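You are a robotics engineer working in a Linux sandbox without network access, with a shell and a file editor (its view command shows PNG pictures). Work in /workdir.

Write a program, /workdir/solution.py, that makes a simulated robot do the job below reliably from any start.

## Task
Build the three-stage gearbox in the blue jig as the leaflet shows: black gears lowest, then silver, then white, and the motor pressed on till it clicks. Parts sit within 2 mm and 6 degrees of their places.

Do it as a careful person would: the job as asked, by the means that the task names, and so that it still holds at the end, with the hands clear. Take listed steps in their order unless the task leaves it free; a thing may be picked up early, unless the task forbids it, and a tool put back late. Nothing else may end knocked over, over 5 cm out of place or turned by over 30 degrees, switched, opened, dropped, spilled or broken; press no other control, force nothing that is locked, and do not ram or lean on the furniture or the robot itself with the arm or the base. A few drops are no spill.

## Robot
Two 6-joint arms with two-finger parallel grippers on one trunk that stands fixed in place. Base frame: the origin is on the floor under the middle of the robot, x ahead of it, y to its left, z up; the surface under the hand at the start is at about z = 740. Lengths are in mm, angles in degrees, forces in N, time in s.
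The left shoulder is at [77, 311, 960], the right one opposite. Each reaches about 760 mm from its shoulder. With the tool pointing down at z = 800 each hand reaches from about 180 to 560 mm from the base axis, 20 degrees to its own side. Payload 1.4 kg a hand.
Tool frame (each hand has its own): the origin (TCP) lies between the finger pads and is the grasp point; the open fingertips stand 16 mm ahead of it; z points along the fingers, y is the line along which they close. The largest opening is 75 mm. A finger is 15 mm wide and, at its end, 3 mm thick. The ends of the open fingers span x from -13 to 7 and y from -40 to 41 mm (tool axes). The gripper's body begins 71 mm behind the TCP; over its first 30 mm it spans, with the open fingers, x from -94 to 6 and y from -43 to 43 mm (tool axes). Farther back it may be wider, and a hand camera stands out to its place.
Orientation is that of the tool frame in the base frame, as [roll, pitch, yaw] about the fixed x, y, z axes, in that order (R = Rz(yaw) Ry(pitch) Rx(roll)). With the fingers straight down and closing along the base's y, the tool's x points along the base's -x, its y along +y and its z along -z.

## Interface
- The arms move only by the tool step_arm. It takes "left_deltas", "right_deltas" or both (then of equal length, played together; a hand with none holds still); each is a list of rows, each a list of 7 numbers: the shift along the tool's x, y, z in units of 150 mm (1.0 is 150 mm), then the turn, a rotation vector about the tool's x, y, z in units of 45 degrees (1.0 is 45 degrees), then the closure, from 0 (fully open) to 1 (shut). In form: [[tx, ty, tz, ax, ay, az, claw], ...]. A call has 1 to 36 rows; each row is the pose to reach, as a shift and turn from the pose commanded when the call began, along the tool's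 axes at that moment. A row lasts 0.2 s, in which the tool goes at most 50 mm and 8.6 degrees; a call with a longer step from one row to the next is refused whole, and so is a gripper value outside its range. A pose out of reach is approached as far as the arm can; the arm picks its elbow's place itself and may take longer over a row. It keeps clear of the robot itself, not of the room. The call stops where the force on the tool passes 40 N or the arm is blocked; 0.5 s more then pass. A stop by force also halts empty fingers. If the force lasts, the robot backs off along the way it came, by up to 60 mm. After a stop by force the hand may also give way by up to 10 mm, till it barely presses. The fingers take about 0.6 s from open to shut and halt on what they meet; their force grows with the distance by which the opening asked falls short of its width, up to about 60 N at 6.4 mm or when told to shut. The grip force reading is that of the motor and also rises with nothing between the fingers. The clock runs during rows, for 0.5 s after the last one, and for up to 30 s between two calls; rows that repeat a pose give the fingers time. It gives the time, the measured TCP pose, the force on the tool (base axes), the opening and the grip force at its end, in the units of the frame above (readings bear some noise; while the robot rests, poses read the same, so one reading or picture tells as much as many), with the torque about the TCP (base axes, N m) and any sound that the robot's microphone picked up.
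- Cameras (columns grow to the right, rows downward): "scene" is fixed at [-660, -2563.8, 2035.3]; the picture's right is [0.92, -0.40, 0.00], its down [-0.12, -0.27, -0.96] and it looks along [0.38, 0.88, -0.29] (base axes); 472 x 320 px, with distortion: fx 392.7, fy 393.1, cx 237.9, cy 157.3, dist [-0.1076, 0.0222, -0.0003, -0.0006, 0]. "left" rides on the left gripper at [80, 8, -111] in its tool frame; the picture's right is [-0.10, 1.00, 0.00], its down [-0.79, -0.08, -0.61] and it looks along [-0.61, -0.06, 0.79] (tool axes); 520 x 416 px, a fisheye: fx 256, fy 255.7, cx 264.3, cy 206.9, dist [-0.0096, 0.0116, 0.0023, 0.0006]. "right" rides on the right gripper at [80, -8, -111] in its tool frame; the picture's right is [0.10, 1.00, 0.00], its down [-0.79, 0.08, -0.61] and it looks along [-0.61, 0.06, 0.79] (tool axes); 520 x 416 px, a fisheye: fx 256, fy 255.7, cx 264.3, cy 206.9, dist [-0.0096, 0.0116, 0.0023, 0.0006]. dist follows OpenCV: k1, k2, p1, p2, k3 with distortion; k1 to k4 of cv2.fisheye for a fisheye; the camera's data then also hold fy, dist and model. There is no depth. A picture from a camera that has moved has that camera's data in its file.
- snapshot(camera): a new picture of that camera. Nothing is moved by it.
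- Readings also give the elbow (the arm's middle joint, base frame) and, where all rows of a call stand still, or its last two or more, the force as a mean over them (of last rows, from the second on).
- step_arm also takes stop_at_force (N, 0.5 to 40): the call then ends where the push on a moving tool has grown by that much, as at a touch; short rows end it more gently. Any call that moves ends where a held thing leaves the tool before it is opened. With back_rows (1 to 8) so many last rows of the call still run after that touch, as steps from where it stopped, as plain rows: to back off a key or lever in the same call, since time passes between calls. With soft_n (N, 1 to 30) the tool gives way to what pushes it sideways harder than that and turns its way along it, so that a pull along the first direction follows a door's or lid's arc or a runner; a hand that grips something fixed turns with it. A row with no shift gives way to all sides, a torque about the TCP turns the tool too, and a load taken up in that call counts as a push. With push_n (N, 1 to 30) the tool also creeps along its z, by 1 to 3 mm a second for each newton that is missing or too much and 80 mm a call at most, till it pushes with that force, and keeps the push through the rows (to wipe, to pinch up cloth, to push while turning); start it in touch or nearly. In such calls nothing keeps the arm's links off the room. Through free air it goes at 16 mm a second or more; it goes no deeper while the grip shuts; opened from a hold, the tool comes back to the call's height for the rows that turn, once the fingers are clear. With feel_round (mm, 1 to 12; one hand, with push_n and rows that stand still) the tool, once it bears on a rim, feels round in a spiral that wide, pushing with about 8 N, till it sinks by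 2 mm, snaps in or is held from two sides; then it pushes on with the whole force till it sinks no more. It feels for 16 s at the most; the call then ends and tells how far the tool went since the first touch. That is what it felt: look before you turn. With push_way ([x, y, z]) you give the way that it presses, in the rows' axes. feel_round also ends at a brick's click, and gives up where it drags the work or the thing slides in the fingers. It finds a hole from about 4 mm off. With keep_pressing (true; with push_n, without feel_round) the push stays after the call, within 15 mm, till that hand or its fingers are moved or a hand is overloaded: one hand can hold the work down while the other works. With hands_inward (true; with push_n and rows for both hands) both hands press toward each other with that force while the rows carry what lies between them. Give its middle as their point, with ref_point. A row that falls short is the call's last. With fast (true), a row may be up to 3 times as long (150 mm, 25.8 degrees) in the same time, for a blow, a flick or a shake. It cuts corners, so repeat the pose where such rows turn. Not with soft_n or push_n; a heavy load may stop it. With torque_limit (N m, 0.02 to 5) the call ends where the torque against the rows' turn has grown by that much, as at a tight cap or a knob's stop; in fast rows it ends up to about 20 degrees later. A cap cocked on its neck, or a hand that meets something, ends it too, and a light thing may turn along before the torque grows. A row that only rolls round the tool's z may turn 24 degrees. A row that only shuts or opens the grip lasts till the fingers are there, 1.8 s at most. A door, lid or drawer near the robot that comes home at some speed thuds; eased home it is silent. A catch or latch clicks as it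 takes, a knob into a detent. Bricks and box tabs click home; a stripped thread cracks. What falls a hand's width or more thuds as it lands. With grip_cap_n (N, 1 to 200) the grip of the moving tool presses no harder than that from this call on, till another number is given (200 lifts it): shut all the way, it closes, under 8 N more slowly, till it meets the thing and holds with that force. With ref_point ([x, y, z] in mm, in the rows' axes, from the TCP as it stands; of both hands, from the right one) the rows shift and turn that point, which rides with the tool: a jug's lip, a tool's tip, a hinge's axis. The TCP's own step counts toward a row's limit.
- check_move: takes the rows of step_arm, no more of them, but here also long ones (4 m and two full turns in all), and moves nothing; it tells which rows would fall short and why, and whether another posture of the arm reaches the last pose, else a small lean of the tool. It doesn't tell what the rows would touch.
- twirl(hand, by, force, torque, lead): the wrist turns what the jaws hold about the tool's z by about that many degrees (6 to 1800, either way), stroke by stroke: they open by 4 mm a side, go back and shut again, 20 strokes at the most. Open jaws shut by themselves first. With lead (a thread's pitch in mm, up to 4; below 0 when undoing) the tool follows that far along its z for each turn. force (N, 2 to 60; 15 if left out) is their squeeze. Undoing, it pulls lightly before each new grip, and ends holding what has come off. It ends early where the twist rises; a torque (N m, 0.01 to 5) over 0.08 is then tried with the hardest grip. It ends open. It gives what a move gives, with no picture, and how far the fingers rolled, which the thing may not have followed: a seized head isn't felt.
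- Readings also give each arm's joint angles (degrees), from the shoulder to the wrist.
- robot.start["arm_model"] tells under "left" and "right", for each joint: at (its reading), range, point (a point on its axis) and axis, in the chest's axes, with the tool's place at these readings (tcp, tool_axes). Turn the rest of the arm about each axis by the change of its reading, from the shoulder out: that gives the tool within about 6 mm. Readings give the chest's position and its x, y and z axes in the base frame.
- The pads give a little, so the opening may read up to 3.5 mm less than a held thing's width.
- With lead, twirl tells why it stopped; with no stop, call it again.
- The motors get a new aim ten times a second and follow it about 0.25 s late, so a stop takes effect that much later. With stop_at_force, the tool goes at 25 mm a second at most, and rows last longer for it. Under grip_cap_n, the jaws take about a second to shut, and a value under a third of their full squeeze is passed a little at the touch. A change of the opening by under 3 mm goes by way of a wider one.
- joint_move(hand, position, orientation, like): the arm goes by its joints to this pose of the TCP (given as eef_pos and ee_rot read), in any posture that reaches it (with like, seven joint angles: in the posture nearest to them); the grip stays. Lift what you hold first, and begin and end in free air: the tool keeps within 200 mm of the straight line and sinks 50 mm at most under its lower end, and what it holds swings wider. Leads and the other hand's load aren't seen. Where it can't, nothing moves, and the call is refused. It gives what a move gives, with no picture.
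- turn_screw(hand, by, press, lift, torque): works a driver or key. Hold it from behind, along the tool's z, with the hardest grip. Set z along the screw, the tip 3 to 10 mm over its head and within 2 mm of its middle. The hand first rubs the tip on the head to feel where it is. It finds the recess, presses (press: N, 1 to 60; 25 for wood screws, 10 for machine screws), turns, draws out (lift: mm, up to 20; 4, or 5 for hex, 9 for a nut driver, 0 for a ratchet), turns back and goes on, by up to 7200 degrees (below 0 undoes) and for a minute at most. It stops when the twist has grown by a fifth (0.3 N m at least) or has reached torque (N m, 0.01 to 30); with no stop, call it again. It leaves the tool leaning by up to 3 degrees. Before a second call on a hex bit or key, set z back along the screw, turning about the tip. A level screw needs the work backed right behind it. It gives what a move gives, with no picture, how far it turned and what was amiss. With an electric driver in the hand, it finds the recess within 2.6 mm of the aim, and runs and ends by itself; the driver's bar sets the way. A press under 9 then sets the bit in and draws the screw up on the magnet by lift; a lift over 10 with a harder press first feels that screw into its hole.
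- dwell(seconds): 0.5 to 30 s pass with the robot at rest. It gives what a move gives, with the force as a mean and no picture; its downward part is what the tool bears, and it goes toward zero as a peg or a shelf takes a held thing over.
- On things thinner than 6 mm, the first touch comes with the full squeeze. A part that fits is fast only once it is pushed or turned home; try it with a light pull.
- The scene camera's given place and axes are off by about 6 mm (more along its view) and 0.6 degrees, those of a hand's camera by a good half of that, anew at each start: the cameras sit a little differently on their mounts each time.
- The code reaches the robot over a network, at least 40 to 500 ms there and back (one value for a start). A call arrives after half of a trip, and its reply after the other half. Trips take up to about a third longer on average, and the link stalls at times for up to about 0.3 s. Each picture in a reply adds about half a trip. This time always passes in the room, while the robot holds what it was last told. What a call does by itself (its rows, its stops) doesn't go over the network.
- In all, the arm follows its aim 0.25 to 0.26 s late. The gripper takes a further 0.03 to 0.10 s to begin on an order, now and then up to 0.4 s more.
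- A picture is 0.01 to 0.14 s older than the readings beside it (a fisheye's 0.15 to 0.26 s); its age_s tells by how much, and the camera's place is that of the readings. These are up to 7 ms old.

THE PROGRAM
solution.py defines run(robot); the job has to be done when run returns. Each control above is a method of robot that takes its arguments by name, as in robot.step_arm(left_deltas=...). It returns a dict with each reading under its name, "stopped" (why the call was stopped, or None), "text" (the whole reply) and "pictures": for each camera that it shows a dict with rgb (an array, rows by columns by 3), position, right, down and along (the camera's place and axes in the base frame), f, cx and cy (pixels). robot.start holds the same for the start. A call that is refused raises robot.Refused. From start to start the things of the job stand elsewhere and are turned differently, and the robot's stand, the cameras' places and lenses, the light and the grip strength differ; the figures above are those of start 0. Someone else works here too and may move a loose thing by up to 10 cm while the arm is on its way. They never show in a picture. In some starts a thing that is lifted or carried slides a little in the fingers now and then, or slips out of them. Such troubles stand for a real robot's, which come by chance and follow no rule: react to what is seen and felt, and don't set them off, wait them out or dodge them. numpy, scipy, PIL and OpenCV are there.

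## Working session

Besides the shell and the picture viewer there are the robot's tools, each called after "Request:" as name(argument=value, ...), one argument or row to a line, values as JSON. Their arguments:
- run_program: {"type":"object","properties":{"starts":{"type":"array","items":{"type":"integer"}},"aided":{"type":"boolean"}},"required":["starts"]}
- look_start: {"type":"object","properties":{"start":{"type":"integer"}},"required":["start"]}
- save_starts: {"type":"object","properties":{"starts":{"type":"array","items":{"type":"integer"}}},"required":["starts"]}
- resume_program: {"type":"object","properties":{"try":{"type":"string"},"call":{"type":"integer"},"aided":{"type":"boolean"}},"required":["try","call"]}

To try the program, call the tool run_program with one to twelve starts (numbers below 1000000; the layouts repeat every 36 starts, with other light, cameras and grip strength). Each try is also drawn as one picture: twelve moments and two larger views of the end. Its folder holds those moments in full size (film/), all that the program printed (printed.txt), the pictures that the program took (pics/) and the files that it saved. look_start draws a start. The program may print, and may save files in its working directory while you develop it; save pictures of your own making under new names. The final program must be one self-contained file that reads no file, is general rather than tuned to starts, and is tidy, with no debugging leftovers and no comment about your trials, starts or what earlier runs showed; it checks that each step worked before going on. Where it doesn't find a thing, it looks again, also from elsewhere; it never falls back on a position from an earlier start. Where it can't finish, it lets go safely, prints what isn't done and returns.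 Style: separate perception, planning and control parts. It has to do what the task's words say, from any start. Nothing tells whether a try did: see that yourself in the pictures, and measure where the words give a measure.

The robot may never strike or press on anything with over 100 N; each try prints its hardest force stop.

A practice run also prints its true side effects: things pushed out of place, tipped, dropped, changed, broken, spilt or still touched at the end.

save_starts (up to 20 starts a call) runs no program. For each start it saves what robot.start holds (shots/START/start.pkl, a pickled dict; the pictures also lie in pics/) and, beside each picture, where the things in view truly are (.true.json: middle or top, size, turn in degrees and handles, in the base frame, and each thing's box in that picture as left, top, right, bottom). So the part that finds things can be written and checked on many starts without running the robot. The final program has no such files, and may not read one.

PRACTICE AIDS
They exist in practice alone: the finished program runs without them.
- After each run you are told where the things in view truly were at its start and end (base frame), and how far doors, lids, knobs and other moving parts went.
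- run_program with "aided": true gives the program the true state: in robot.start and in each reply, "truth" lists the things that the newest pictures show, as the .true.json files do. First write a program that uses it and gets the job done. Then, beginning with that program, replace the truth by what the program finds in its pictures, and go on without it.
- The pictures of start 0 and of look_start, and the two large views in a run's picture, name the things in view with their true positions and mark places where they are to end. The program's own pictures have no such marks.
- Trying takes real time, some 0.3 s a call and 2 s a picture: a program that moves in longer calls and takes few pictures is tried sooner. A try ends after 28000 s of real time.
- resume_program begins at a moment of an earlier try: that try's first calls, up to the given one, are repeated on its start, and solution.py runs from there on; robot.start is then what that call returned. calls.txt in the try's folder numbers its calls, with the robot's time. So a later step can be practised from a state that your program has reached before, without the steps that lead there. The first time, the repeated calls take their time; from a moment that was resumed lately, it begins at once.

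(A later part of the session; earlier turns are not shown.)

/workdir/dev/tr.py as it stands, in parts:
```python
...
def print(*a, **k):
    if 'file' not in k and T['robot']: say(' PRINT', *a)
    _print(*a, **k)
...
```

```bash
cd /workdir; cat src/40_arm.py src/25_search.py
```

```text
# ================================================================ control

class Drive:
    """What an arm's motors have been told, and how far they rest behind it.

    A joint stops short by its friction, against the way it last went, and sags under the load
    in the hand. Both are learnt from the moves, and so is the command itself, which the robot
    changes when a move is stopped or falls short.
    """
    STIFFNESS = np.array([80, 76, 76, 11, 10, 10])
    SAG = np.array([0, -.13, -.12, 0, 0, 0])
    SCATTER = np.array([.15, .35, .5, .3, .2, .15])

    def __init__(self, chain, q):
        self.chain, self.command = chain, q.copy()
        self.friction, self.mass = np.array([.38, 1.38, .88, .68, .6, .68]), 0.0
        self.belief = Belief()
        self.belief.reset(self, np.diag([.1] * 6 + [0] * 7) ** 2)

    def correct(self, change):
        self.friction = self.friction + change[:6]
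        self.command = self.command - change[6:12]
        self.mass += change[12]

    def sag(self, q):
        """The lag of each joint under one kilogram in the hand."""
        lever = self.chain.jacobian(q, self.chain.tool(q)[:3, 3])[2] / RAD / 1000
        return 9.81 * lever / self.STIFFNESS / RAD

    def aim(self, q, direction=0):
        """The command under which joints that go in a direction come to rest at q."""
        return q + self.friction * direction + self.SAG + self.mass * self.sag(q)

    def learn(self, q, direction, lead):
        """Learns from where joints came to rest, under a command that led the present one."""
        went = direction != 0
        rows = np.c_[np.diag(direction), np.eye(6), self.sag(q)]
        residual = np.clip(self.command + lead - self.aim(q, direction), -2.5, 2.5)
        self.belief.update(rows[went], residual[went], np.diag(self.SCATTER[went] ** 2))

    def load(self, mass):
        self.mass = mass
        self.belief.fade(self, slice(12, 13), np.zeros(1), (0.15 * mass) ** 2)

    def lose_track(self, q):
        self.command = self.aim(q)
        self.belief.fade(self, slice(6, 12), np.zeros(6), self.friction ** 2)


class Arm:
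    """Moves one arm by joint paths, and leaves its motors slack within their friction."""
    ROW_SHIFT, ROW_TURN, MOST_ROWS, LEAST_BEND = 46.0, 8.0, 36, 24
    PULSE_START, PULSE_GAIN = np.array([.72, 1.6, 1.1, .8, .78, .75]), 0.7
    PULSE_SCATTER = np.array([.12, .3, .35, .09, .07, .1])

    def __init__(self, robot, name, belief):
        self.robot, self.name = robot, name
        self.side = 1 if name == 'left' else -1
        model = robot.start['arm_model'][name]
        self.chain = Chain(model, np.round(robot.start['chest position']))
        self.q, self.play = self.chain.angles(model['at']), np.zeros(6)
        mount = inverse(self.stated_tool(robot.start)) @ Picture.stated_pose(robot.start['pictures'][name])
        self.sensor = Sensor(self.chain, self.q, mount, belief)
        self.drive = Drive(self.chain, self.q)
        self.pulse_start = np.tile(self.PULSE_START, (2, 1))
        self.dip_lack, self.asked_opening, self.clicked = 0.2, Gripper.WIDEST, False
        self.read(robot.start)

    def stated_tool(self, reply):
        roll, pitch, yaw = reply[self.name + '_ee_rot']
        return shift(*reply[self.name + '_eef_pos']) @ turn('z', yaw) @ turn('y', pitch) @ turn('x', roll)

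    def read(self, reply, direction=np.zeros(6)):
        """Takes the angles from a reply, sharpened by the finer reading of the tool's pose."""
        self.reply = reply
        self.opening, self.squeeze = reply[self.name + '_gripper_width'], reply[self.name + '_finger_force']
        q, tool = self.chain.angles(reply[self.name + '_joint angles']), self.stated_tool(reply)
        weights = np.array([.4] * 3 + [.7] * 3)
        jacobian = self.chain.jacobian(q, tool[:3, 3]) * weights[:, None]
        error = difference(tool, self.chain.tool(q)) * weights
        q = q + np.linalg.solve(jacobian.T @ jacobian + np.eye(6), jacobian.T @ error)
        crossed = (q - self.q) * (abs(q - self.q) > 0.12) / Sensor.HALF_PLAY
        self.play = np.where(direction, direction, np.clip(self.play + crossed, -1, 1))
        self.q = q
        self.sensor.moved_to(q, self.play)

    def call(self, control, **arguments):
        """Calls one of the robot's controls, and listens for a latch."""
        try:
            reply = getattr(self.robot, control)(**arguments)
        except self.robot.Refused as refusal:
            raise Setback(f'the robot refused: {refusal}') from refusal
        self.clicked |= any(sound in str(reply.get('heard')) for sound in ('snap', 'click'))
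        return reply

    def tool(self):
        """Where the tool truly is."""
        return self.sensor.present_tool()

    def picture(self):
        """A picture taken once the joints have stopped creeping."""
        for _ in range(3):
            before = self.tool()
            self.read(self.call('dwell', seconds=0.5))
            if length((self.tool() - before)[:3, 3]) < 0.8:
                break
        return Picture(self.call('snapshot', camera=self.name)['pictures'][self.name], self.sensor, self.opening)

    def rows_needed(self, start, end):
        poses = self.chain.tool(np.linspace(start, end, 5))
        steps = np.array([difference(b, a) for a, b in zip(poses, poses[1:])])
        return 4 * max(length(steps[:, :3]).max() / self.ROW_SHIFT, length(steps[:, 3:]).max() / self.ROW_TURN)

    def send(self, commands, direction=np.zeros(6)):
        """Plays joint commands, one a row, with more rows between those that lie far apart."""
        rows = [self.drive.command]
        for command in commands:
            count = max(1, int(np.ceil(self.rows_needed(rows[-1], command))))
            rows += list(np.linspace(rows[-1], command, count + 1)[1:])
        closure = float(np.clip(1 - self.asked_opening / Gripper.WIDEST, 0, 1))
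        for first in range(1, len(rows), self.MOST_ROWS):
            part = np.array(rows[first:first + self.MOST_ROWS])
            poses = inverse(self.chain.tool(self.drive.command)) @ self.chain.tool(part)
            deltas = [[*map(float, difference(p, np.eye(4)) / np.repeat([150, 45], 3)), closure] for p in poses]
            reply = self.call('step_arm', **{self.name + '_deltas': deltas})
            self.drive.command = part[-1]
            self.read(reply, direction)
            if reply['stopped'] or 'out of reach' in reply['text']:
                self.drive.lose_track(self.q)
                if reply['stopped'] or np.ptp(rows, 0).any():
                    raise Setback(reply['stopped'] or 'a move fell short')

    def follow(self, path, rest=1, free=True):
        """Goes through joint angles, one set a row. Moves in free air teach the drive."""
        commands, previous = [], self.q
        direction, travel = np.zeros(6), np.zeros(6)
        for q in path:
            travel = np.where((q - previous) * travel < 0, 0, travel) + q - previous
            direction = np.where(abs(travel) > 0.1, np.sign(travel), direction)
            if not commands:
                commands.append(self.drive.aim(self.q, direction))
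            commands.append(self.drive.aim(q, direction))
            previous = q
        if abs(path[-1] - self.q).max() > 10:
            self.pulse_start[:] = self.PULSE_START
        lead = direction * self.drive.friction
        direction = direction * (abs(travel) > 0.8)
        self.send(commands + commands[-1:] * rest + [commands[-1] - lead], direction)
        if free and direction.any():
            self.drive.learn(self.q, direction, lead)

    def move(self, *waypoints, speed=0.9, **options):
        """Goes through joint waypoints, gently at the start and at the end."""
        points = np.array([self.q, *waypoints])
        marks = np.cumsum([0] + [self.rows_needed(a, b) + 1e-6 for a, b in zip(points, points[1:])])
        ramp = 3
        count = max(2, int(np.ceil(marks[-1] / speed + ramp - 1)))
        pace = np.minimum(np.minimum(np.arange(count) + 1, count - np.arange(count) - .5), ramp)
        progress = np.cumsum(pace) / pace.sum() * marks[-1]
        self.follow(np.array([np.interp(progress, marks, joint) for joint in points.T]).T, **options)

    def aim(self, tool):
        """The motor angles for a true pose of the tool, approached from here."""
        travel = self.sensor.solve(tool, self.play) - self.q
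        return self.sensor.solve(tool, np.where(abs(travel) > 0.15, np.sign(travel), self.play))

    def glide(self, goal, speed=0.5, **options):
        """Takes the tool to a pose along a straight line."""
        tool = self.tool()
        twist = difference(goal, tool)
        count = int(length(twist[:3]) / 15) + 1
        self.move(*[self.aim(nudged(tool, twist * (k + 1) / count)) for k in range(count)], speed=speed, **options)

    def error(self, goal, point):
        """The twist about a point that would take the tool to a pose."""
        tool = self.tool()
        return carried(point - tool[:3, 3]) @ difference(goal, tool)

    def best_step(self, error, jacobian):
        """The step of those joints whose gain is worth their scatter."""
        scatter = (self.PULSE_SCATTER * length(jacobian.T)) ** 2
        options = [(error @ error, np.zeros(6))]
        for moving in map(np.array, list(itertools.product((False, True), repeat=6))[1:]):
            step = np.zeros(6)
            step[moving] = np.linalg.lstsq(jacobian[:, moving], error, rcond=None)[0]
            options.append((length(error - jacobian @ step) ** 2 + scatter @ (moving * (1 + step ** 2)), step))
        return min(options, key=lambda option: option[0])[1]

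    def settle(self, goal, point, weights, tolerance, tries=7):
        """Brings the tool close to a pose by short pulses, which break a joint loose for a small
        step. The weights turn a twist about the point into a distance; returns what is left."""
        for _ in range(tries):
            error = weights @ self.error(goal, point)
            step = self.best_step(error, weights @ self.chain.jacobian(self.q, point))
            if length(error) < tolerance or not step.any():
                break
            way = np.sign(step)
            wanted = self.q + step + abs(way) * (way - self.play) * Sensor.HALF_PLAY
            if abs(step).max() > 1.2:
                self.move(wanted, speed=0.1)
                continue
            entry = (way > 0).astype(int), np.arange(6)
            pulse = self.drive.aim(self.q) + way * self.pulse_start[entry] + step / self.PULSE_GAIN
            self.send([pulse, pulse, self.drive.aim(wanted)])
            self.pulse_start[entry] += way * np.clip(wanted - self.q, -0.35, 0.35)
        return length(weights @ self.error(goal, point))

    def poise(self, goal, point, height, weights, tolerance, tries):
        """Brings a point in the hand onto the arc along which the shoulder alone would lower the
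        tool to a pose, about that height above it. Returns how far off the arc it stays."""
        arc = self.chain.jacobian(self.q, point)[:, 1]
        arc = arc / arc[2]
        start = nudged(goal, carried(goal[:3, 3] - point) @ arc * height)
        if length(self.error(start, point)[:3]) > 5:
            point = apply(start @ inverse(self.tool()), point)
            self.glide(start, 0.15)
        across = np.eye(6) - np.outer(arc * (1, 1, 0, 1, 1, 1), np.eye(6)[2])
        return self.settle(start, point, np.diag(weights) @ across, tolerance, tries)

    def dip(self, point, depth, free=False):
        """Lowers a point in the hand by the shoulder alone. Friction holds the other joints, so
        the path is known far better than that of a move of all of them."""
        wanted = self.q + np.eye(6)[1] * depth / -self.chain.jacobian(self.q, point)[2, 1]
        step = wanted - self.q + np.eye(6)[1] * self.dip_lack
        self.follow([self.q + step * share for share in (.3, .6, .85, 1)], free=False)
        if free:
            self.dip_lack += np.clip(0.3 * (wanted - self.q)[1], -0.15, 0.15)

    def press(self, point, force):
        """Presses a point in the hand straight down with a force, and lets off again."""
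        torque = -force * self.chain.jacobian(self.q, point)[2] / RAD / 1000
        start = self.drive.aim(self.q, np.eye(6)[1])
        lead = torque / Drive.STIFFNESS / RAD
        self.send([start + lead * share for share in (.3, .6, .85, 1, 1, 1)])
        self.send([self.drive.aim(self.q)])

    def raised(self, tool, height, back=0):
        """A tool pose raised by a height, and drawn back toward the shoulder at least as far as the elbow needs."""
        outward = turn('z', heading(tool[:3, 3] - self.chain.base))[:2, 0]
        poses = shift(*-np.outer(outward, back + np.arange(0, 150, 5)), height) @ tool
        bends = self.chain.solve(poses)[:, 2]
        return poses[np.argmax(bends >= min(self.LEAST_BEND, bends.max()))]

    def rise(self, height, speed=0.25):
        self.glide(self.raised(self.tool(), height), speed)

    def fingertips(self):
        return Gripper.lowest(self.tool())

    def grip(self, opening):
        self.asked_opening = float(np.clip(opening, 0, Gripper.WIDEST))
        self.send([self.drive.command] * 2)


def attitudes(kind, tilts):
    """The ways in which a kind of thing can stand upright or at some tilts, as rotations."""
    upright = [turn('z', yaw) for yaw in kind.yaws(15 if kind.period == 180 else 360)]
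    return upright + [turn('z', way) @ turn('y', tilt) @ turn('z', yaw) for tilt in tilts
                      for way in range(0, 180 if tilt == 90 else 360, 30) for yaw in kind.yaws(45 if kind.period == 180 else 360)]


@dataclass(eq=False)
class Guess:
    """A thing that may lie in a picture, its gain in all pictures, and its gain for each pixel."""
    thing: Thing
    sight: Sight
    gain: float = 0.0
    density: float = 0.0
    rivals: list = None

    @property
    def upright(self):
        return tilt_of(self.thing.pose) < 5


class Finder:
    """Finds things in pictures by trying their shapes on the colours that nothing else explains."""
    LEAST_DENSITY, SURE_SUPPORT, TILT_DOUBT = 0.7, 0.62, 0.9
    ANY_TILT = range(15, 91, 15)

    def __init__(self, bench, pictures):
        self.bench, self.sights = bench, [Sight(picture) for picture in pictures]
        bench.table.widen(np.vstack([sight.mat_points() for sight in self.sights]))
        for sight in self.sights:
            sight.keep_within(bench.table)
        loose = bench.loose_parts()
        for thing in bench.things:
            if thing not in loose:
                self.explain(thing)
        for part in loose:
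            if self.gone(part):
                bench.forget(part)
        for part in bench.loose_parts():
            self.explain(part)

    def explain(self, thing):
        for sight in self.sights:
            sight.explain(thing)

    def gone(self, part):
        """Whether a part is missing from a place that is in plain view."""
        gain = covered = 0
        for sight in self.sights:
            picture = sight.picture
            if length(part.middle() - picture.eye) < 300 and picture.shows(apply(part.pose, part.kind.shape.rims), 5).all():
                match = sight.match(part, int(8 / picture.pixel_size(part.middle())))
                gain, covered = gain + match[0], covered + match[1]
        return covered > 60 and gain < 0.1 * covered

    def rested(self, kind, attitude, picture, pixel):
        """A thing that rests in an attitude with its middle at a pixel."""
        middle = apply(attitude, kind.shape.middle)
        above = middle[2] - apply(attitude, kind.shape.rims)[:, 2].min()
        point = picture.at_height(pixel, TABLE + 3 + above)
        point = picture.at_height(pixel, self.bench.floor(point) + above)
        return Thing(kind, shift(*(point - middle)) @ attitude)

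    def guesses(self, kinds):
        """Lays each kind upright on each patch, and keeps one guess of a kind for each place."""
        materials = {piece.material for kind in kinds for piece in kind.shape.pieces} - {'mirror'}
        options = []
        for sight in self.sights:
            for pixel, area, span in sight.blobs(materials):
                scale = sight.picture.pixel_size(sight.picture.at_height(pixel, TABLE + 15))
                for kind in kinds:
                    if area * scale ** 2 > 0.7 * min(kind.shape.radius, 45) ** 2:
                        gain, covered, middle = sight.match(self.rested(kind, np.eye(4), sight.picture, pixel), span // 2 + 2)
                        if gain > 0.1 * covered > 0:
                            options.append(Guess(self.rested(kind, np.eye(4), sight.picture, middle), sight, gain))
        kept = []
        for guess in sorted(options, key=lambda option: -option.gain):
            thing = guess.thing
            if not any(other.thing.kind is thing.kind and length(other.thing.middle() - thing.middle()) < 10 for other in kept):
                kept.append(guess)
        return kept

    def weigh(self, guess):
        gain, covered = np.sum([sight.match(guess.thing, 2)[:2] for sight in self.sights], 0)
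        guess.gain, guess.density = gain, gain / (covered + 10)

    def try_attitudes(self, guess, tilts):
        """The guess in the attitude that fits best, with the next best ones as its rivals."""
        kind, picture = guess.thing.kind, guess.sight.picture
        pixel = picture.project(guess.thing.middle())
        slack = int(0.3 * kind.shape.radius / picture.pixel_size(guess.thing.middle())) + 1
        options = []
        for attitude in attitudes(kind, tilts):
            gain, _, middle = guess.sight.match(self.rested(kind, attitude, picture, pixel), slack)
            options.append(Guess(self.rested(kind, attitude, picture, middle), guess.sight, gain))
        options.sort(key=lambda option: -option.gain)
        options = [o for o in options if o.upright][:2] + [o for o in options if not o.upright][:4]
        for option in options:
            self.weigh(option)
            option.rivals = options
        return max(options, key=lambda option: option.gain * (1 if option.upright else self.TILT_DOUBT))

    def find(self, kinds):
        """Adds the things of those kinds that are seen and not yet known, the surest first. Returns their guesses."""
        kinds = [kind for kind in kinds if self.bench.lacks(kind)]
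        guesses, found = self.guesses(kinds) if kinds else [], []
        for guess in guesses:
            self.weigh(guess)
        while guesses:
            guess = max(guesses, key=lambda option: option.gain)
            guesses.remove(guess)
            if not self.bench.lacks(guess.thing.kind) or not self.bench.fits_in(guess.thing) or self.bench.doubts(guess.thing):
                continue
            if not guess.rivals:
                guesses.append(self.try_attitudes(guess, guess.thing.kind.tilts))
            elif guess.density > self.LEAST_DENSITY and (guess.thing.kind is not PLANET or self.outlined(guess)):
                self.adopt(guess.thing, Bench.UPRIGHT if guess.upright else Bench.ASKEW)
                found.append(guess)
                for other in guesses:
                    if length(other.thing.middle() - guess.thing.middle()) < 100:
                        self.weigh(other)
        return found

    def outlined(self, guess):
        """Whether a guess has sharp edges, which a shadow lacks."""
        prior, others = np.diag([1.5, 1.5, 1, 1, 1, 1]) ** 2, self.bench.hiders(guess.sight.picture, guess.thing)
        return any(fit_edges(guess.sight.picture, rival.thing, prior, others).support > 0.6 for rival in (guess, *guess.rivals[:2]))

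    def adopt(self, thing, spread):
        thing.shade = np.percentile(np.concatenate([sight.shades(thing) for sight in self.sights] + [[0]]), 60)
        self.bench.add(thing, self.bench.footing(thing, spread))
        self.explain(thing)

    def find_parts(self):
        return self.find(LARGE_PARTS) + self.find(SMALL_PARTS)

    def find_near(self, kind, point):
        """Adds the part of a kind that lies close to a point, if there is one. Its edges decide how it lies."""
        sight, picture = self.sights[0], self.sights[0].picture
        thing = self.rested(kind, np.eye(4), picture, picture.project(point))
        pixel = sight.match(thing, int(18 / picture.pixel_size(point)))[2]
        options = []
        for tilts, spread in ((kind.tilts, Bench.TILTED), (self.ANY_TILT if kind.period else (), Bench.ASKEW)):
            guess = self.try_attitudes(Guess(self.rested(kind, np.eye(4), picture, pixel), sight), tilts)
            if guess.density > self.LEAST_DENSITY and not any(option[0] > self.SURE_SUPPORT for option in options):
                options += [self.sharpen(rival, Bench.UPRIGHT if rival.upright else spread)
                            for rival in guess.rivals if rival.gain > 0.8 * guess.gain]
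        if options:
            _, part, spread = max(options, key=lambda option: option[0])
            if self.bench.fits_in(part):
                self.adopt(part, spread)
                if self.bench.observe(picture, part):
                    return part
                self.bench.forget(part)
        return None

    def sharpen(self, guess, spread):
        """Turns a guess's ears or pins onto the picture. Returns how well its edges fit, the part and the spread."""
        bench, picture = self.bench, guess.sight.picture
        part = bench.add(guess.thing, bench.footing(guess.thing, spread))
        fit = bench.fit(picture, part)
        if part.kind.period:
            found = Thing(part.kind, fit.pose)
            yaw = pin_yaw(picture, found) if part.kind.period == 120 else ear_yaw(picture, found, bench.hiders(picture, part))
            part.place = fit.pose @ turn('z', yaw)
            fit = bench.fit(picture, part)
        bench.forget(part)
        rests = abs(apply(fit.pose, part.kind.shape.rims)[:, 2].min() - bench.floor(part.middle())) < 7
        return fit.support * (1 if guess.upright else self.TILT_DOUBT * rests * (tilt_of(fit.pose) > 6)), part, spread

    def find_flat(self, kind, material, half_sizes, yaws, offset=0.0):
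        """Finds a large thing by the rectangle of its colour on the table, offset along its x."""
        cell, low = 5, np.array([100, -900])
        grid = np.dstack([*np.mgrid[low[0]:1100:cell, low[1]:900:cell], np.full((1000 // cell, 1800 // cell), TABLE + 3)])
        total, weight = np.zeros(grid.shape[:2]), np.full(grid.shape[:2], 0.3)
        for sight in self.sights:
            pixels = np.float32(sight.picture.project(grid))
            total += cv2.remap(sight.gain(material) / Sight.MOST_GAIN, pixels, None, cv2.INTER_NEAREST)
            weight += cv2.remap(np.float32(sight.open), pixels, None, cv2.INTER_NEAREST)
        reach = int(length(half_sizes) / cell) + 8
        around = np.dstack(np.mgrid[-reach:reach + 1, -reach:reach + 1]) * cell
        options = []
        for yaw in yaws:
            beyond = (abs(around @ turn('z', yaw)[:2, :2]) - half_sizes).max(2)
            pattern = np.float32(np.where(beyond < 0, 1, -1) * (abs(beyond) < 24))
            scores = cv2.filter2D(np.float32(total / weight), -1, pattern, borderType=cv2.BORDER_CONSTANT) / abs(pattern).sum()
            options.append((scores.max(), yaw, low + cell * np.array(np.unravel_index(scores.argmax(), scores.shape))))
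        score, yaw, point = max(options, key=lambda option: option[0])
        if score > 0.2:
            thing = self.bench.add(Thing(kind, shift(*point, TABLE) @ turn('z', yaw) @ shift(-offset)), [5, 5, .3, .03, .03, 2])
            for sight in sorted(self.sights, key=lambda sight: length(sight.picture.eye - thing.middle()))[:3]:
                if kind is not LEAFLET:
                    self.bench.observe(sight.picture, thing)
            self.explain(thing)

    def find_fixtures(self, jig):
        """Finds what stands about besides the parts. The kit plate lies square to the jig."""
        yaw = heading(jig.pose[:3, 0])
        for kind, *description in ((KIT_PLATE, 'cream', (137, 101), yaw + np.arange(-4, 5, 2)),
                                   (TRAY, 'blue', (100, 80), range(0, 180, 3)),
                                   (LEAFLET, 'paper', (70, 210), range(-30, 31, 2), -26)):
            if self.bench.lacks(kind):
                self.find_flat(kind, *description)
```

```bash
cd /workdir; cat dev/v1.py; cat dev/tt.py; ls runs | tail -12; ls dev; cat dev/ed.py
```

```text
from lib import *
# v1.py run:call[,call] ... -> crops of those pictures
ims=[]; half=int(os.environ.get('H',90)); sc=float(os.environ.get('S',2))
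for a in sys.argv[1:]:
    run,calls=a.split(':'); P={p.call+1:p for p in shots(run)}
    for c in calls.split(','):
        p=P[int(c)]; ims.append(crop(p,sc,half,not os.environ.get('NO')))
cv2.imwrite('/workdir/view/a.png',grid(ims,int(os.environ.get('C',4))))
import pickle,sys
st,log,notes=pickle.load(open(f'/workdir/runs/{sys.argv[1]}/rec.pkl','rb')); last={}
for i,l in enumerate(log):
    if l[0]=='snapshot':
        for t in l[2].get('truth') or []:
            if any(k in t['name'] for k in sys.argv[2].split(',')):
                v=(tuple(t['centre']),t['yaw'],t['tilt']); o=last.get(t['name'])
                if not o or max(abs(a-b) for a,b in zip(v[0],o[0]))>1.5 or abs(v[1]-o[1])>2: print(i+1,t['name'],v); last[t['name']]=v
c024_start1
c024_start14
c024_start20
c024_start4
c025_start0
c025_start1
c025_start14
c025_start18
c025_start20
c025_start3
c025_start4
c025_start7
a2.py
a3.py
arm.py
b1.py
b2.pkl
b2.py
base.py
benches.pkl
build.py
c1.py
c10.py
c11.py
c12.py
c2.py
c3.py
c4.py
c5.py
c6.py
c7.py
c8.py
c9.py
cal0.pkl
cal1.pkl
cal36.pkl
cal37.pkl
calibs.pkl
cam.py
close.pkl
colours.pkl
d1.py
d2.py
d3.py
d4.py
d5.py
e1.py
e2.py
e3.py
e4.py
e4b.py
e5.py
ed.py
edge.py
f1.py
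f2.py
f3.py
f4.py
fin.py
fingers.pkl
fingers2.pkl
g1.py
g2.py
g3.py
g4.py
g5.py
g6.py
gfit.py
h1.py
h2.py
held.pkl
i1.py
i2.py
i3.py
k1.py
k1_026_start0.pkl
k1_026_start17.pkl
k2.py
k3.py
k4.py
k5.py
k6.py
k7.py
k8.py
k9.py
kin.py
l1.py
layouts.pkl
lib.py
lint.py
m1.py
m2.py
m3.py
m4.py
mounts.pkl
n1.py
n2.py
n20.pkl
n3.pkl
n3.py
n4.py
n5.py
obs_011_start0.pkl
obs_011_start1.pkl
obs_011_start5.pkl
obs_012_start10.pkl
obs_012_start14.pkl
obs_012_start16.pkl
obs_012_start17.pkl
obs_012_start18.pkl
obs_012_start2.pkl
obs_012_start20.pkl
obs_012_start22.pkl
obs_012_start3.pkl
obs_012_start4.pkl
obs_012_start7.pkl
p1.py
p2.py
p3.py
plot.py
pu.py
rec.py
s1.py
s2.py
sh.py
sheet.py
shp.py
src_before7
src_before8
t1.py
t10.py
t2.py
t3.py
t4.py
t5.py
t6.py
t7.py
t8.py
t9.py
tr.py
truth.py
tt.py
up.py
v1.py
v2.py
v3.py
v4.py
v5.py
v6.py
v7.py
x1.py
x2.py
y.py
def sub(f,a,b,n=1):
    f=f'/workdir/{f}.py' if '/' in f else f'/workdir/src/{f}.py'; s=open(f).read(); assert s.count(a)>=1,(f,a); open(f,'w').write(s.replace(a,b) if n==0 else s.replace(a,b,n))
def between(f,a,b,new):
    f=f'/workdir/{f}.py' if '/' in f else f'/workdir/src/{f}.py'; s=open(f).read(); i=s.index(a); j=s.index(b,i+1) if b else len(s); open(f,'w').write(s[:i]+new+s[j:])
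```

```bash
cd /workdir/dev; cat tr.py; cat build.py; cat rec.py
```

```text
import sys, time
RESUME = None
CAP = 2300
T = dict(robot=None, out=open('trace.txt', 'w'), n=0)
KN = {'gear cover': COVER, 'ball bearing': BEARING, 'output spindle': SPINDLE, 'planet carrier': CARRIER, 'geared motor': MOTOR, 'gear tray': TRAY, 'leaflet': LEAFLET, **{k.name + ' gear': k for k in RINGS}, **{c + ' planet gear': PLANET for c in PLANET_SHADES}}
def say(*a): print('%4d' % (T['robot'].base + len(T['robot'].log)), *a, file=T['out'], flush=True)
def hook(cls, name):
    def deco(g):
        f = getattr(cls, name); setattr(cls, name, lambda *a, **k: g(f, *a, **k))
    return deco
def truth_of(t):
    rep = next((l[2] for l in T['robot'].log[::-1] if l[0] == 'snapshot'), {})
    c = [u for u in rep.get('truth') or [] if KN.get(u['name']) is t.kind]
    if not c: return ''
    u = min(c, key=lambda u: length(t.middle() - u['centre']))
    return 'TRUE %s %s z%.0f yaw %.0f tilt %.0f' % (u['name'][:2], u['centre'][:2], u['foot_top_z'][0], u['yaw'], u['tilt'])
def pose_of(p): return '%s yaw %.1f tilt %.1f' % (p[:3, 3].round(1), heading(p[:3, 0]), tilt_of(p))
@hook(Arm, 'call')
def _(f, a, c, **k):
    r = f(a, c, **k)
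    if r.get('heard'): say('  HEARD', r['heard'])
    if r.get('clock', 0) > CAP: raise TimeoutError('clock cap')
    return r
@hook(Arm, 'picture')
def _(f, a):
    p = f(a); r = T['robot']; p.note = dict(tag=sys._getframe(2).f_code.co_name, arm=a.name, call=len(r.log) - 1, play=a.play.copy(), opening=a.opening, values=a.sensor.values.copy(), things=[], fits=[], known=[(t.kind.name, t.pose.copy(), bool(t.holder), t.fitted) for t in T['bench'].things])
    if p.note['tag'] == 'look_at_stack' or sys._getframe(3).f_code.co_name == 'has_gone_home': p.note['tag'] = sys._getframe(3).f_code.co_name
    r.notes.append(p.note); return p
@hook(Bench, 'observe')
def _(f, b, p, t):
    T['fit'] = None; ok = f(b, p, t); fit = T['fit']
    p.note['things'].append((t.kind.name, t.pose.copy())); p.note['values'] = p.sensor.values.copy(); p.note['fits'].append((fit.support, fit.surprise))
    if p.note['tag'] != 'pictures' or not ok: say('     see', p.note['tag'], t.kind.name, '%.2f/%.0f' % (fit.support, fit.surprise), '' if ok else 'BAD', *([pose_of(t.pose), truth_of(t)] if t.holder or not t.fitted and t.kind in PARTS or t.kind.period == 120 else []))
    return ok
@hook(Bench, 'fit')
def _(f, b, p, t, *a): T['fit'] = f(b, p, t, *a); return T['fit']
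@hook(Bench, 'misplacement')
def _(f, b, p, t):
    fit, s = f(b, p, t); say('   SEAT', t.kind.name, '%.2f/%.1f' % (fit.support, s), difference(fit.pose, t.pose), pose_of(t.pose), truth_of(t)); p.note['things'].append((t.kind.name, fit.pose.copy())); p.note['fits'].append((fit.support, s))
    return fit, s
@hook(Bench, 'touch_floor')
def _(f, b, t, s): say('    floor %.1f' % (Gripper.lowest(s.present_tool())[2] - t.pose[2, 3])); f(b, t, s)
@hook(Bench, 'take')
def _(f, b, t, s): say('    take %s tips %.1f' % (t.kind.name, Gripper.lowest(s.present_tool())[2] - t.pose[2, 3])); f(b, t, s)
@hook(Arm, 'settle')
def _(f, a, goal, point, *r, **k):
    n = len(T['robot'].log); e0 = a.error(goal, point); e = f(a, goal, point, *r, **k); say('     settle %.2f in %d' % (e, len(T['robot'].log) - n), e0, a.error(goal, point)); return e
def state():
    s = T['fitter']; return (s.arm.error(s.tool_over(T['seat'], 0), s.tip()) if s.holding and T.get('seat') else s.arm.tool()[:3, 3])
@hook(Arm, 'dip')
def _(f, a, point, depth, **k): z = a.tool()[2, 3]; f(a, point, depth, **k); say('    dip %.1f -> %.1f' % (depth, z - a.tool()[2, 3]), '' if k else state(), 'lack %.2f' % a.dip_lack)
@hook(Arm, 'press')
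def _(f, a, point, force, **k):
    try: f(a, point, force, **k)
    finally: say('    press', force, state(), a.clicked)
@hook(Arm, 'grip')
def _(f, a, opening): s = state(); f(a, opening); say('    grip %.1f -> %.1f %.0fN' % (opening, a.opening, a.squeeze), s)
@hook(Arm, 'send')
def _(f, a, *r, **k):
    try: f(a, *r, **k)
    except Setback: say('  STOP', a.q, a.reply['text'].split('chest axes')[1][60:400], '|', a.reply['text'].split('clock')[0][:300]); raise
@hook(Planner, 'plan')
def _(f, s, part, goal, *r):
    p = f(s, part, goal, *r); say('  plan', part.kind.name, '%.2f' % part.shade, pose_of(part.pose), p.arm.name, 'pitch %.0f cost %.1f' % (180 - tilt_of(part.pose @ p.grasp), p.cost), '' if p.relay is None else 'RELAY ' + pose_of(p.relay), '' if p.stroke is None else 'RAKE'); return p
@hook(Fitter, 'inspect')
def _(f, s):
    part = s.part; r = f(s)
    if not r: say('  GONE', part.kind.name, part.middle(), truth_of(part))
    return r
@hook(Fitter, 'hover')
def _(f, s, seat, entry, *r): T['seat'] = seat; say('   hover', entry, *r, 'q', s.arm.q.round()); f(s, seat, entry, *r)
@hook(Fitter, 'recover')
def _(f, s, *r, **k): say(' RECOVER', k, s.holding); f(s, *r, **k)
_print = print
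def print(*a, **k):
    if 'file' not in k and T['robot']: say(' PRINT', *a)
    _print(*a, **k)
@hook(Scout, 'look_everywhere')
def _(f, s, *r): say(' SURVEY'); f(s, *r)
@hook(Fitter, 'fit')
def _(f, s, seat):
    n = s.seats.index(seat); T['fitter'], T['seat'] = s, None
    r = T['robot']; r.checkpoint(n, s); say('== STEP', n, seat.name, 'clock %.0f cpu %.0f' % (s.scout.arms[0].reply['clock'], time.process_time()), [k.name for k in PARTS if s.bench.lacks(k)])
    return f(s, seat)
@hook(Bench, '__init__')
def _(f, b): f(b); T['bench'] = b
@hook(Scout, 'explore')
def _(f, s):
    j = f(s); say('jig', pose_of(j.pose)); return j
_plain = run
def run(robot):
    T['robot'] = robot
    if not RESUME: return _plain(robot)
    s = robot.restore(*RESUME); T['bench'] = s.bench; s.build(); s.withdraw()
"""build.py [extra dev files]: src/*.py (+ extras, + recorder) -> solution.py ; 'final' = no extras"""
import sys,glob
def source(): return ''.join(open(f).read() for f in sorted(glob.glob('/workdir/src/*.py')))
if __name__=='__main__':
    s=source()
    if sys.argv[1:]!=['final']:
        for f in sys.argv[1:]+['rec']: s+='\n\n'+open(f'/workdir/dev/{f}.py').read()
    open('/workdir/solution.py','w').write(s); compile(s,'solution.py','exec'); print(s.count('\n'),'lines')
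import pickle, time, traceback, io, os
np.set_printoptions(precision=2, suppress=True, linewidth=200)
_run = run
class Recorder:
    def __init__(s, robot):
        s._r = robot; s.start = robot.start; s.Refused = robot.Refused; s.log = []; s.notes = []; s.base = 0; s.checks = {}
    def __getattr__(s, name):
        f = getattr(s._r, name)
        def call(**kw):
            t = time.time()
            try: out = f(**kw)
            except s.Refused as e:
                s.log.append((name, kw, str(e), 0)); raise
            o = dict(out)
            if o.get('pictures'): o['pictures'] = {k: {**p, 'rgb': cv2.imencode('.png', p['rgb'])[1]} for k, p in o['pictures'].items()}
            s.log.append((name, kw, o, time.time() - t)); return out
        return call
    def checkpoint(s, tag, state):
        class P(pickle.Pickler):
            def persistent_id(p, o):
                if o is s: return 'robot'
                if isinstance(o, Kind): return 'kind ' + o.name
                if isinstance(o, type) and globals().get(o.__name__) is o: return 'class ' + o.__name__
        b = io.BytesIO(); P(b, 2).dump(state); s.checks[tag] = (s.base + len(s.log), b.getvalue())
    def restore(s, run, tag):
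        n, data = pickle.load(open(f'/workdir/runs/{run}/checks.pkl', 'rb'))[tag]; s.base = n
        class U(pickle.Unpickler):
            def persistent_load(u, i):
                if i == 'robot': return s
                if i[:5] == 'class': return globals()[i[6:]]
                return next(k for k in [JIG, KIT_PLATE, TRAY, LEAFLET, STAND, *PARTS] if k.name == i[5:])
        return U(io.BytesIO(data)).load()
def run(robot):
    r = Recorder(robot); t = time.time()
    try: _run(r)
    except Exception: print(traceback.format_exc()[-900:])
    pickle.dump((r.start, r.log, r.notes), open('rec.pkl', 'wb')); pickle.dump(r.checks, open('checks.pkl', 'wb'))
    print('calls', len(r.log), 'pics', sum(l[0] == 'snapshot' for l in r.log), 'real %.0f cpu %.0f' % (time.time() - t, time.process_time()))
```

```bash
cd /workdir/dev; H=120 S=1.7 python3 v1.py 027_start54:392,401,404,407,410,523,547,557; awk '$1>=380 && $1<=412' ../runs/027_start54/trace.txt | cut -c1-200
```

```text
 380      settle 0.83 in 0 [ 1.01  1.63  3.15  0.28 -0.41  0.06] [ 1.01  1.63  3.15  0.28 -0.41  0.06]
 381     dip 4.9 -> 1.6  lack 0.15
 382      settle 0.54 in 0 [ 0.8   0.23  2.28  0.11 -0.25 -0.01] [ 0.8   0.23  2.28  0.11 -0.25 -0.01]
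 383     dip 5.7 -> 7.0  lack 0.14
 384     grip 36.5 -> 41.9 44N [459.91 129.27 764.9 ]
 384     take carrier tips 5.2
 388      see insert jig 0.90/18 
 388      see insert black ring 0.79/3 
 388      see insert spindle 0.58/3  [ 524.4 -102.4  753.2] yaw -1.7 tilt 0.2 TRUE ou [525.0, -101.0] z753 yaw 151 tilt 0
 388      see insert carrier 0.67/2  [ 526.8 -106.2  833.3] yaw -1.5 tilt 0.7 TRUE pl [525.0, -106.0] z834 yaw 29 tilt 1
 388    hover 9 [0. 0.] q [ 21.  38.  70.  43. -14. -25.]
 390      settle 0.41 in 1 [-0.65  0.79 -1.31  0.23  0.12  0.09] [-0.3  -0.41 -1.96 -0.14  0.03 -0.07]
 392      see hover jig 0.88/3 
 392      see hover black ring 0.78/2 
 392      see hover spindle 0.35/1 BAD [ 524.4 -102.4  753.2] yaw -1.7 tilt 0.2 TRUE ou [525.0, -101.0] z753 yaw 151 tilt 0
 392      see hover carrier 0.65/1  [ 525.5 -101.1  819.3] yaw -0.3 tilt 0.5 TRUE pl [524.0, -101.0] z820 yaw 31 tilt 1
 393      settle 0.42 in 1 [ 0.29 -0.34 -1.76 -0.2  -0.09 -0.06] [-0.3  -0.21 -1.85  0.04  0.22 -0.8 ]
 394     dip 10.8 -> 8.3 [ 1.15 -0.21 -6.45  0.21 -0.26 -0.88] lack 0.14
 396      settle 0.66 in 2 [ 1.15 -0.21 -1.45  0.21 -0.26 -0.88] [-0.02  0.51 -2.1   0.22 -0.04 -0.86]
 397     dip 4.1 -> 4.1 [ 1.3   0.67 -2.98  0.29 -0.52 -0.88] lack 0.14
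 398     grip 51.0 -> 43.2 0N [ 520.09 -107.09  828.62]
 401      see has_gone_home jig 0.92/4 
 401      see has_gone_home black ring 0.49/9 
 401      see has_gone_home spindle 0.00/inf BAD [ 524.4 -102.4  753.2] yaw -1.7 tilt 0.2 TRUE ou [524.0, -101.0] z753 yaw 151 tilt 0
 401    SEAT carrier 0.42/4.2 [-0.89  2.6   3.54  0.71  2.04  3.67] [ 524.6 -101.9  804.6] yaw -0.4 tilt 0.0 TRUE pl [522.0, -102.0] z805 yaw 32 tilt 0
 404      see has_gone_home jig 0.84/4 
 404      see has_gone_home black ring 0.40/3 BAD
 404      see has_gone_home spindle 0.12/1 BAD [ 524.4 -102.4  753.2] yaw -1.7 tilt 0.2 TRUE ou [524.0, -101.0] z753 yaw 151 tilt 0
 404    SEAT carrier 0.49/3.0 [-3.29 -1.43 -0.93 -3.33  1.51 -1.05] [ 524.6 -101.9  804.6] yaw -0.4 tilt 0.0 TRUE pl [522.0, -102.0] z805 yaw 32 tilt 0
 407      see has_gone_home jig 0.86/6 
 407      see has_gone_home black ring 0.40/12 BAD
 407      see has_gone_home spindle 0.00/inf BAD [ 524.4 -102.4  753.2] yaw -1.7 tilt 0.2 TRUE ou [524.0, -101.0] z753 yaw 151 tilt 0
 407    SEAT carrier 0.53/1.9 [-2.92 -0.76  1.1   0.74  2.18 -3.31] [ 524.6 -101.9  804.6] yaw -0.4 tilt 0.0 TRUE pl [522.0, -102.0] z805 yaw 32 tilt 0
 407 == STEP 9 silver planet 1 clock 795 cpu 41 []
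 407   plan planet 0.27 [ 372.8 -241.5  740. ] yaw 0.0 tilt 0.0 right pitch 22 cost 3.0  
 410      see inspect planet 0.83/1  [ 374.6 -241.4  740. ] yaw -0.0 tilt 0.0 TRUE si [373.0, -241.0] z740 yaw 5 tilt 0
 410   plan planet 0.23 [ 374.6 -241.4  740. ] yaw -0.0 tilt 0.0 right pitch 22 cost 2.0  
 411      settle 2.05 in 0 [ 2.66  0.14  1.04  0.22 -0.65 -0.04] [ 2.66  0.14  1.04  0.22 -0.65 -0.04]
```

View /workdir/view/a.png

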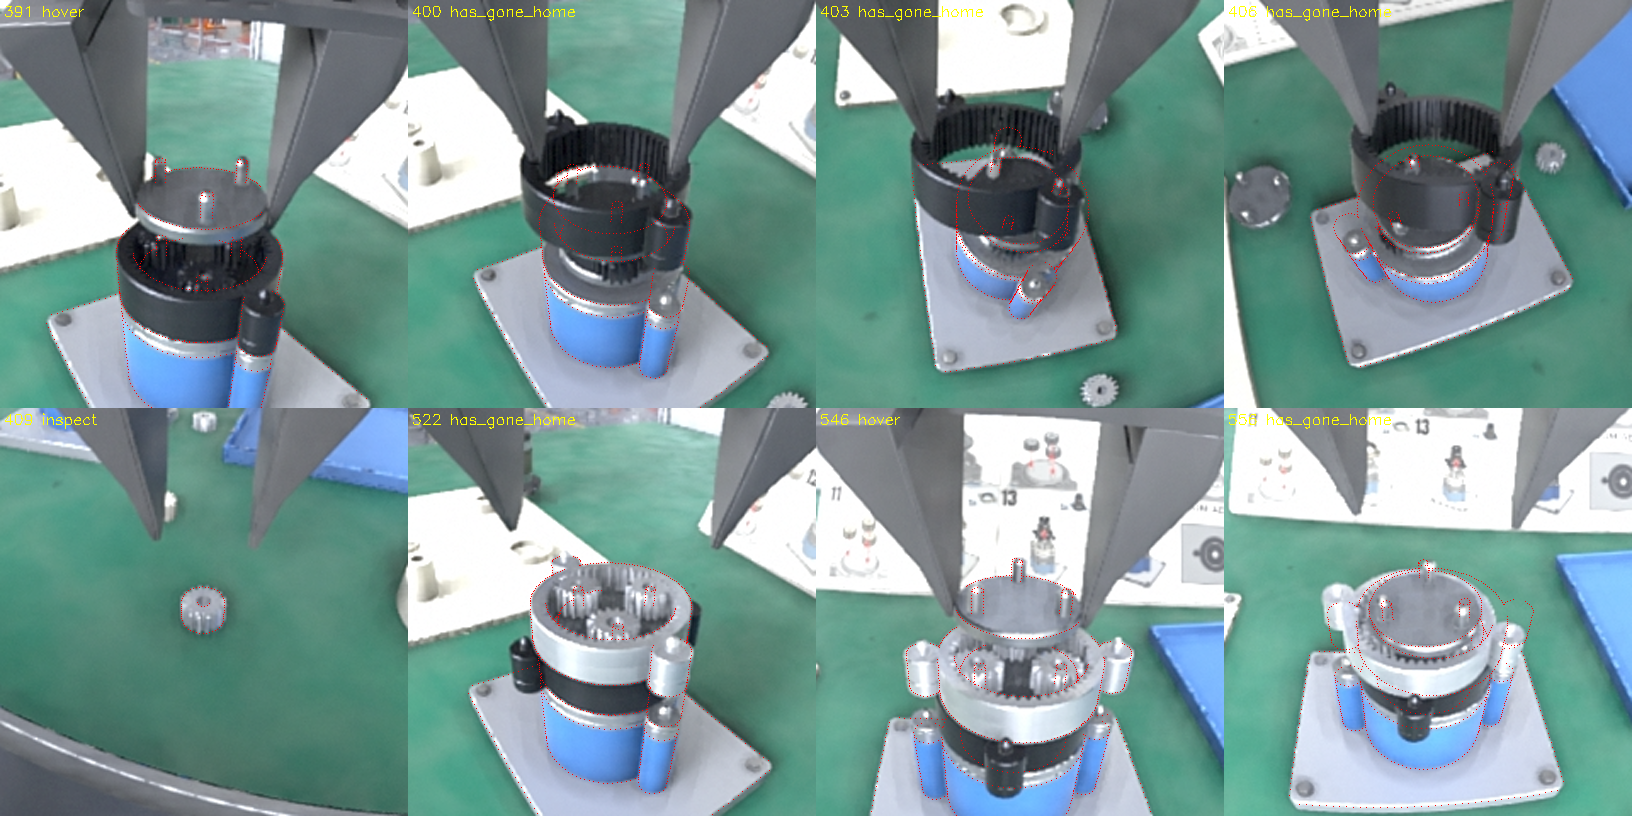

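```bash
cd /workdir/runs; python3 - <<'E'
import glob,re
for f in sorted(glob.glob('02[4-7]_start*/trace.txt')):
    step=None; out=[]
    for l in open(f):
        if '== STEP' in l:
            if out: print(f[:12],' | '.join(out))
            out=[]; step='carrier' in l.split('clock')[0]
        elif step:
            if 'take carrier' in l: out=[l.split()[0]+' tips '+l.split()[-1]]
            elif ' dip ' in l and '[' in l and out: out.append('h'+l.split('[')[1].split()[2])
            elif 'press' in l: out.append('P'+l.split('[')[1].split()[2])
            elif ' grip ' in l and out: out.append(' '.join(l.split()[1:5]))
            elif 'SEAT' in l: out.append(l.split()[3]+' '+l.split('TRUE')[-1].split(']')[1].split()[0] if 'TRUE' in l else l.split()[3])
E
```

```text
025_start1/t 0.80/2 z805
025_start1/t 0.68/1 z820
025_start20/ 0.73/1 z805
025_start20/ 0.65/1 z820
025_start3/t 0.71/3 z804
025_start3/t 0.64/2 z819
026_start10/ 641 tips 3.4 | h-5.33 | grip 51.0 -> 51.4 | 0.79/1 z805
026_start10/ 803 tips 5.1 | h-7.94 | P-2.42 | grip 51.0 -> 51.2 | 0.66/16 z820 | 0.60/46 z820 | 0.79/6 z820
026_start18/ 403 tips 8.3 | h-5.68 | grip 51.0 -> 51.0 | 0.73/4 z805
026_start18/ 602 tips 5.1 | h-3.26 | grip 51.0 -> 51.4 | 0.66/16 z820 | 0.64/5 z820
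026_start2/t 389 tips 6.4 | h-8.5 | P-0.84 | grip 51.0 -> 50.4 | 0.81/2 z805
026_start2/t 545 tips 6.6 | h-3.84 | grip 51.0 -> 50.6 | 0.67/3 z820
026_start5/t 434 tips 7.3 | h-5.73 | grip 51.0 -> 51.1 | 0.81/2 z805
027_start37/ 307 tips 6.5 | h-4.82 | grip 51.0 -> 50.7 | 0.86/1.8 z805
027_start37/ 433 tips 8.0 | h-3.63 | grip 51.0 -> 51.5 | 0.69/0.2 z820
027_start38/ 323 tips 7.1 | h-4.03 | grip 51.0 -> 50.2 | 0.74/0.8 z805
027_start38/ 473 tips 6.3 | h-4.18 | grip 51.0 -> 51.1 | 0.61/1.6 z820
027_start47/ 307 tips 7.6 | h-1.53 | grip 51.0 -> 50.6 | 0.82/0.7 z805
027_start47/ 556 tips 6.6 | h-5. | grip 51.0 -> 51.3 | 0.69/0.6 z820
027_start52/ 338 tips 5.2 | h-3.49 | grip 51.0 -> 50.6 | 0.75/0.6 z805
027_start52/ 575 tips 6.3 | h-6.39 | h-5.55 | grip 51.0 -> 50.8 | 0.66/1.1 z820
027_start53/ 443 tips 5.9 | h-6.33 | h-2.96 | grip 51.0 -> 51.2 | 0.79/2.3 z805
027_start53/ 593 tips 5.9 | h-2.48 | grip 51.0 -> 50.6 | 0.68/1.0 z820
027_start54/ 384 tips 5.2 | h-6.45 | h-2.98 | grip 51.0 -> 43.2 | 0.42/4.2 z805 | 0.49/3.0 z805 | 0.53/1.9 z805
027_start54/ 540 tips 7.2 | h-7.31 | P-0.63 | grip 51.0 -> 50.5 | 0.63/2.4 z820
```

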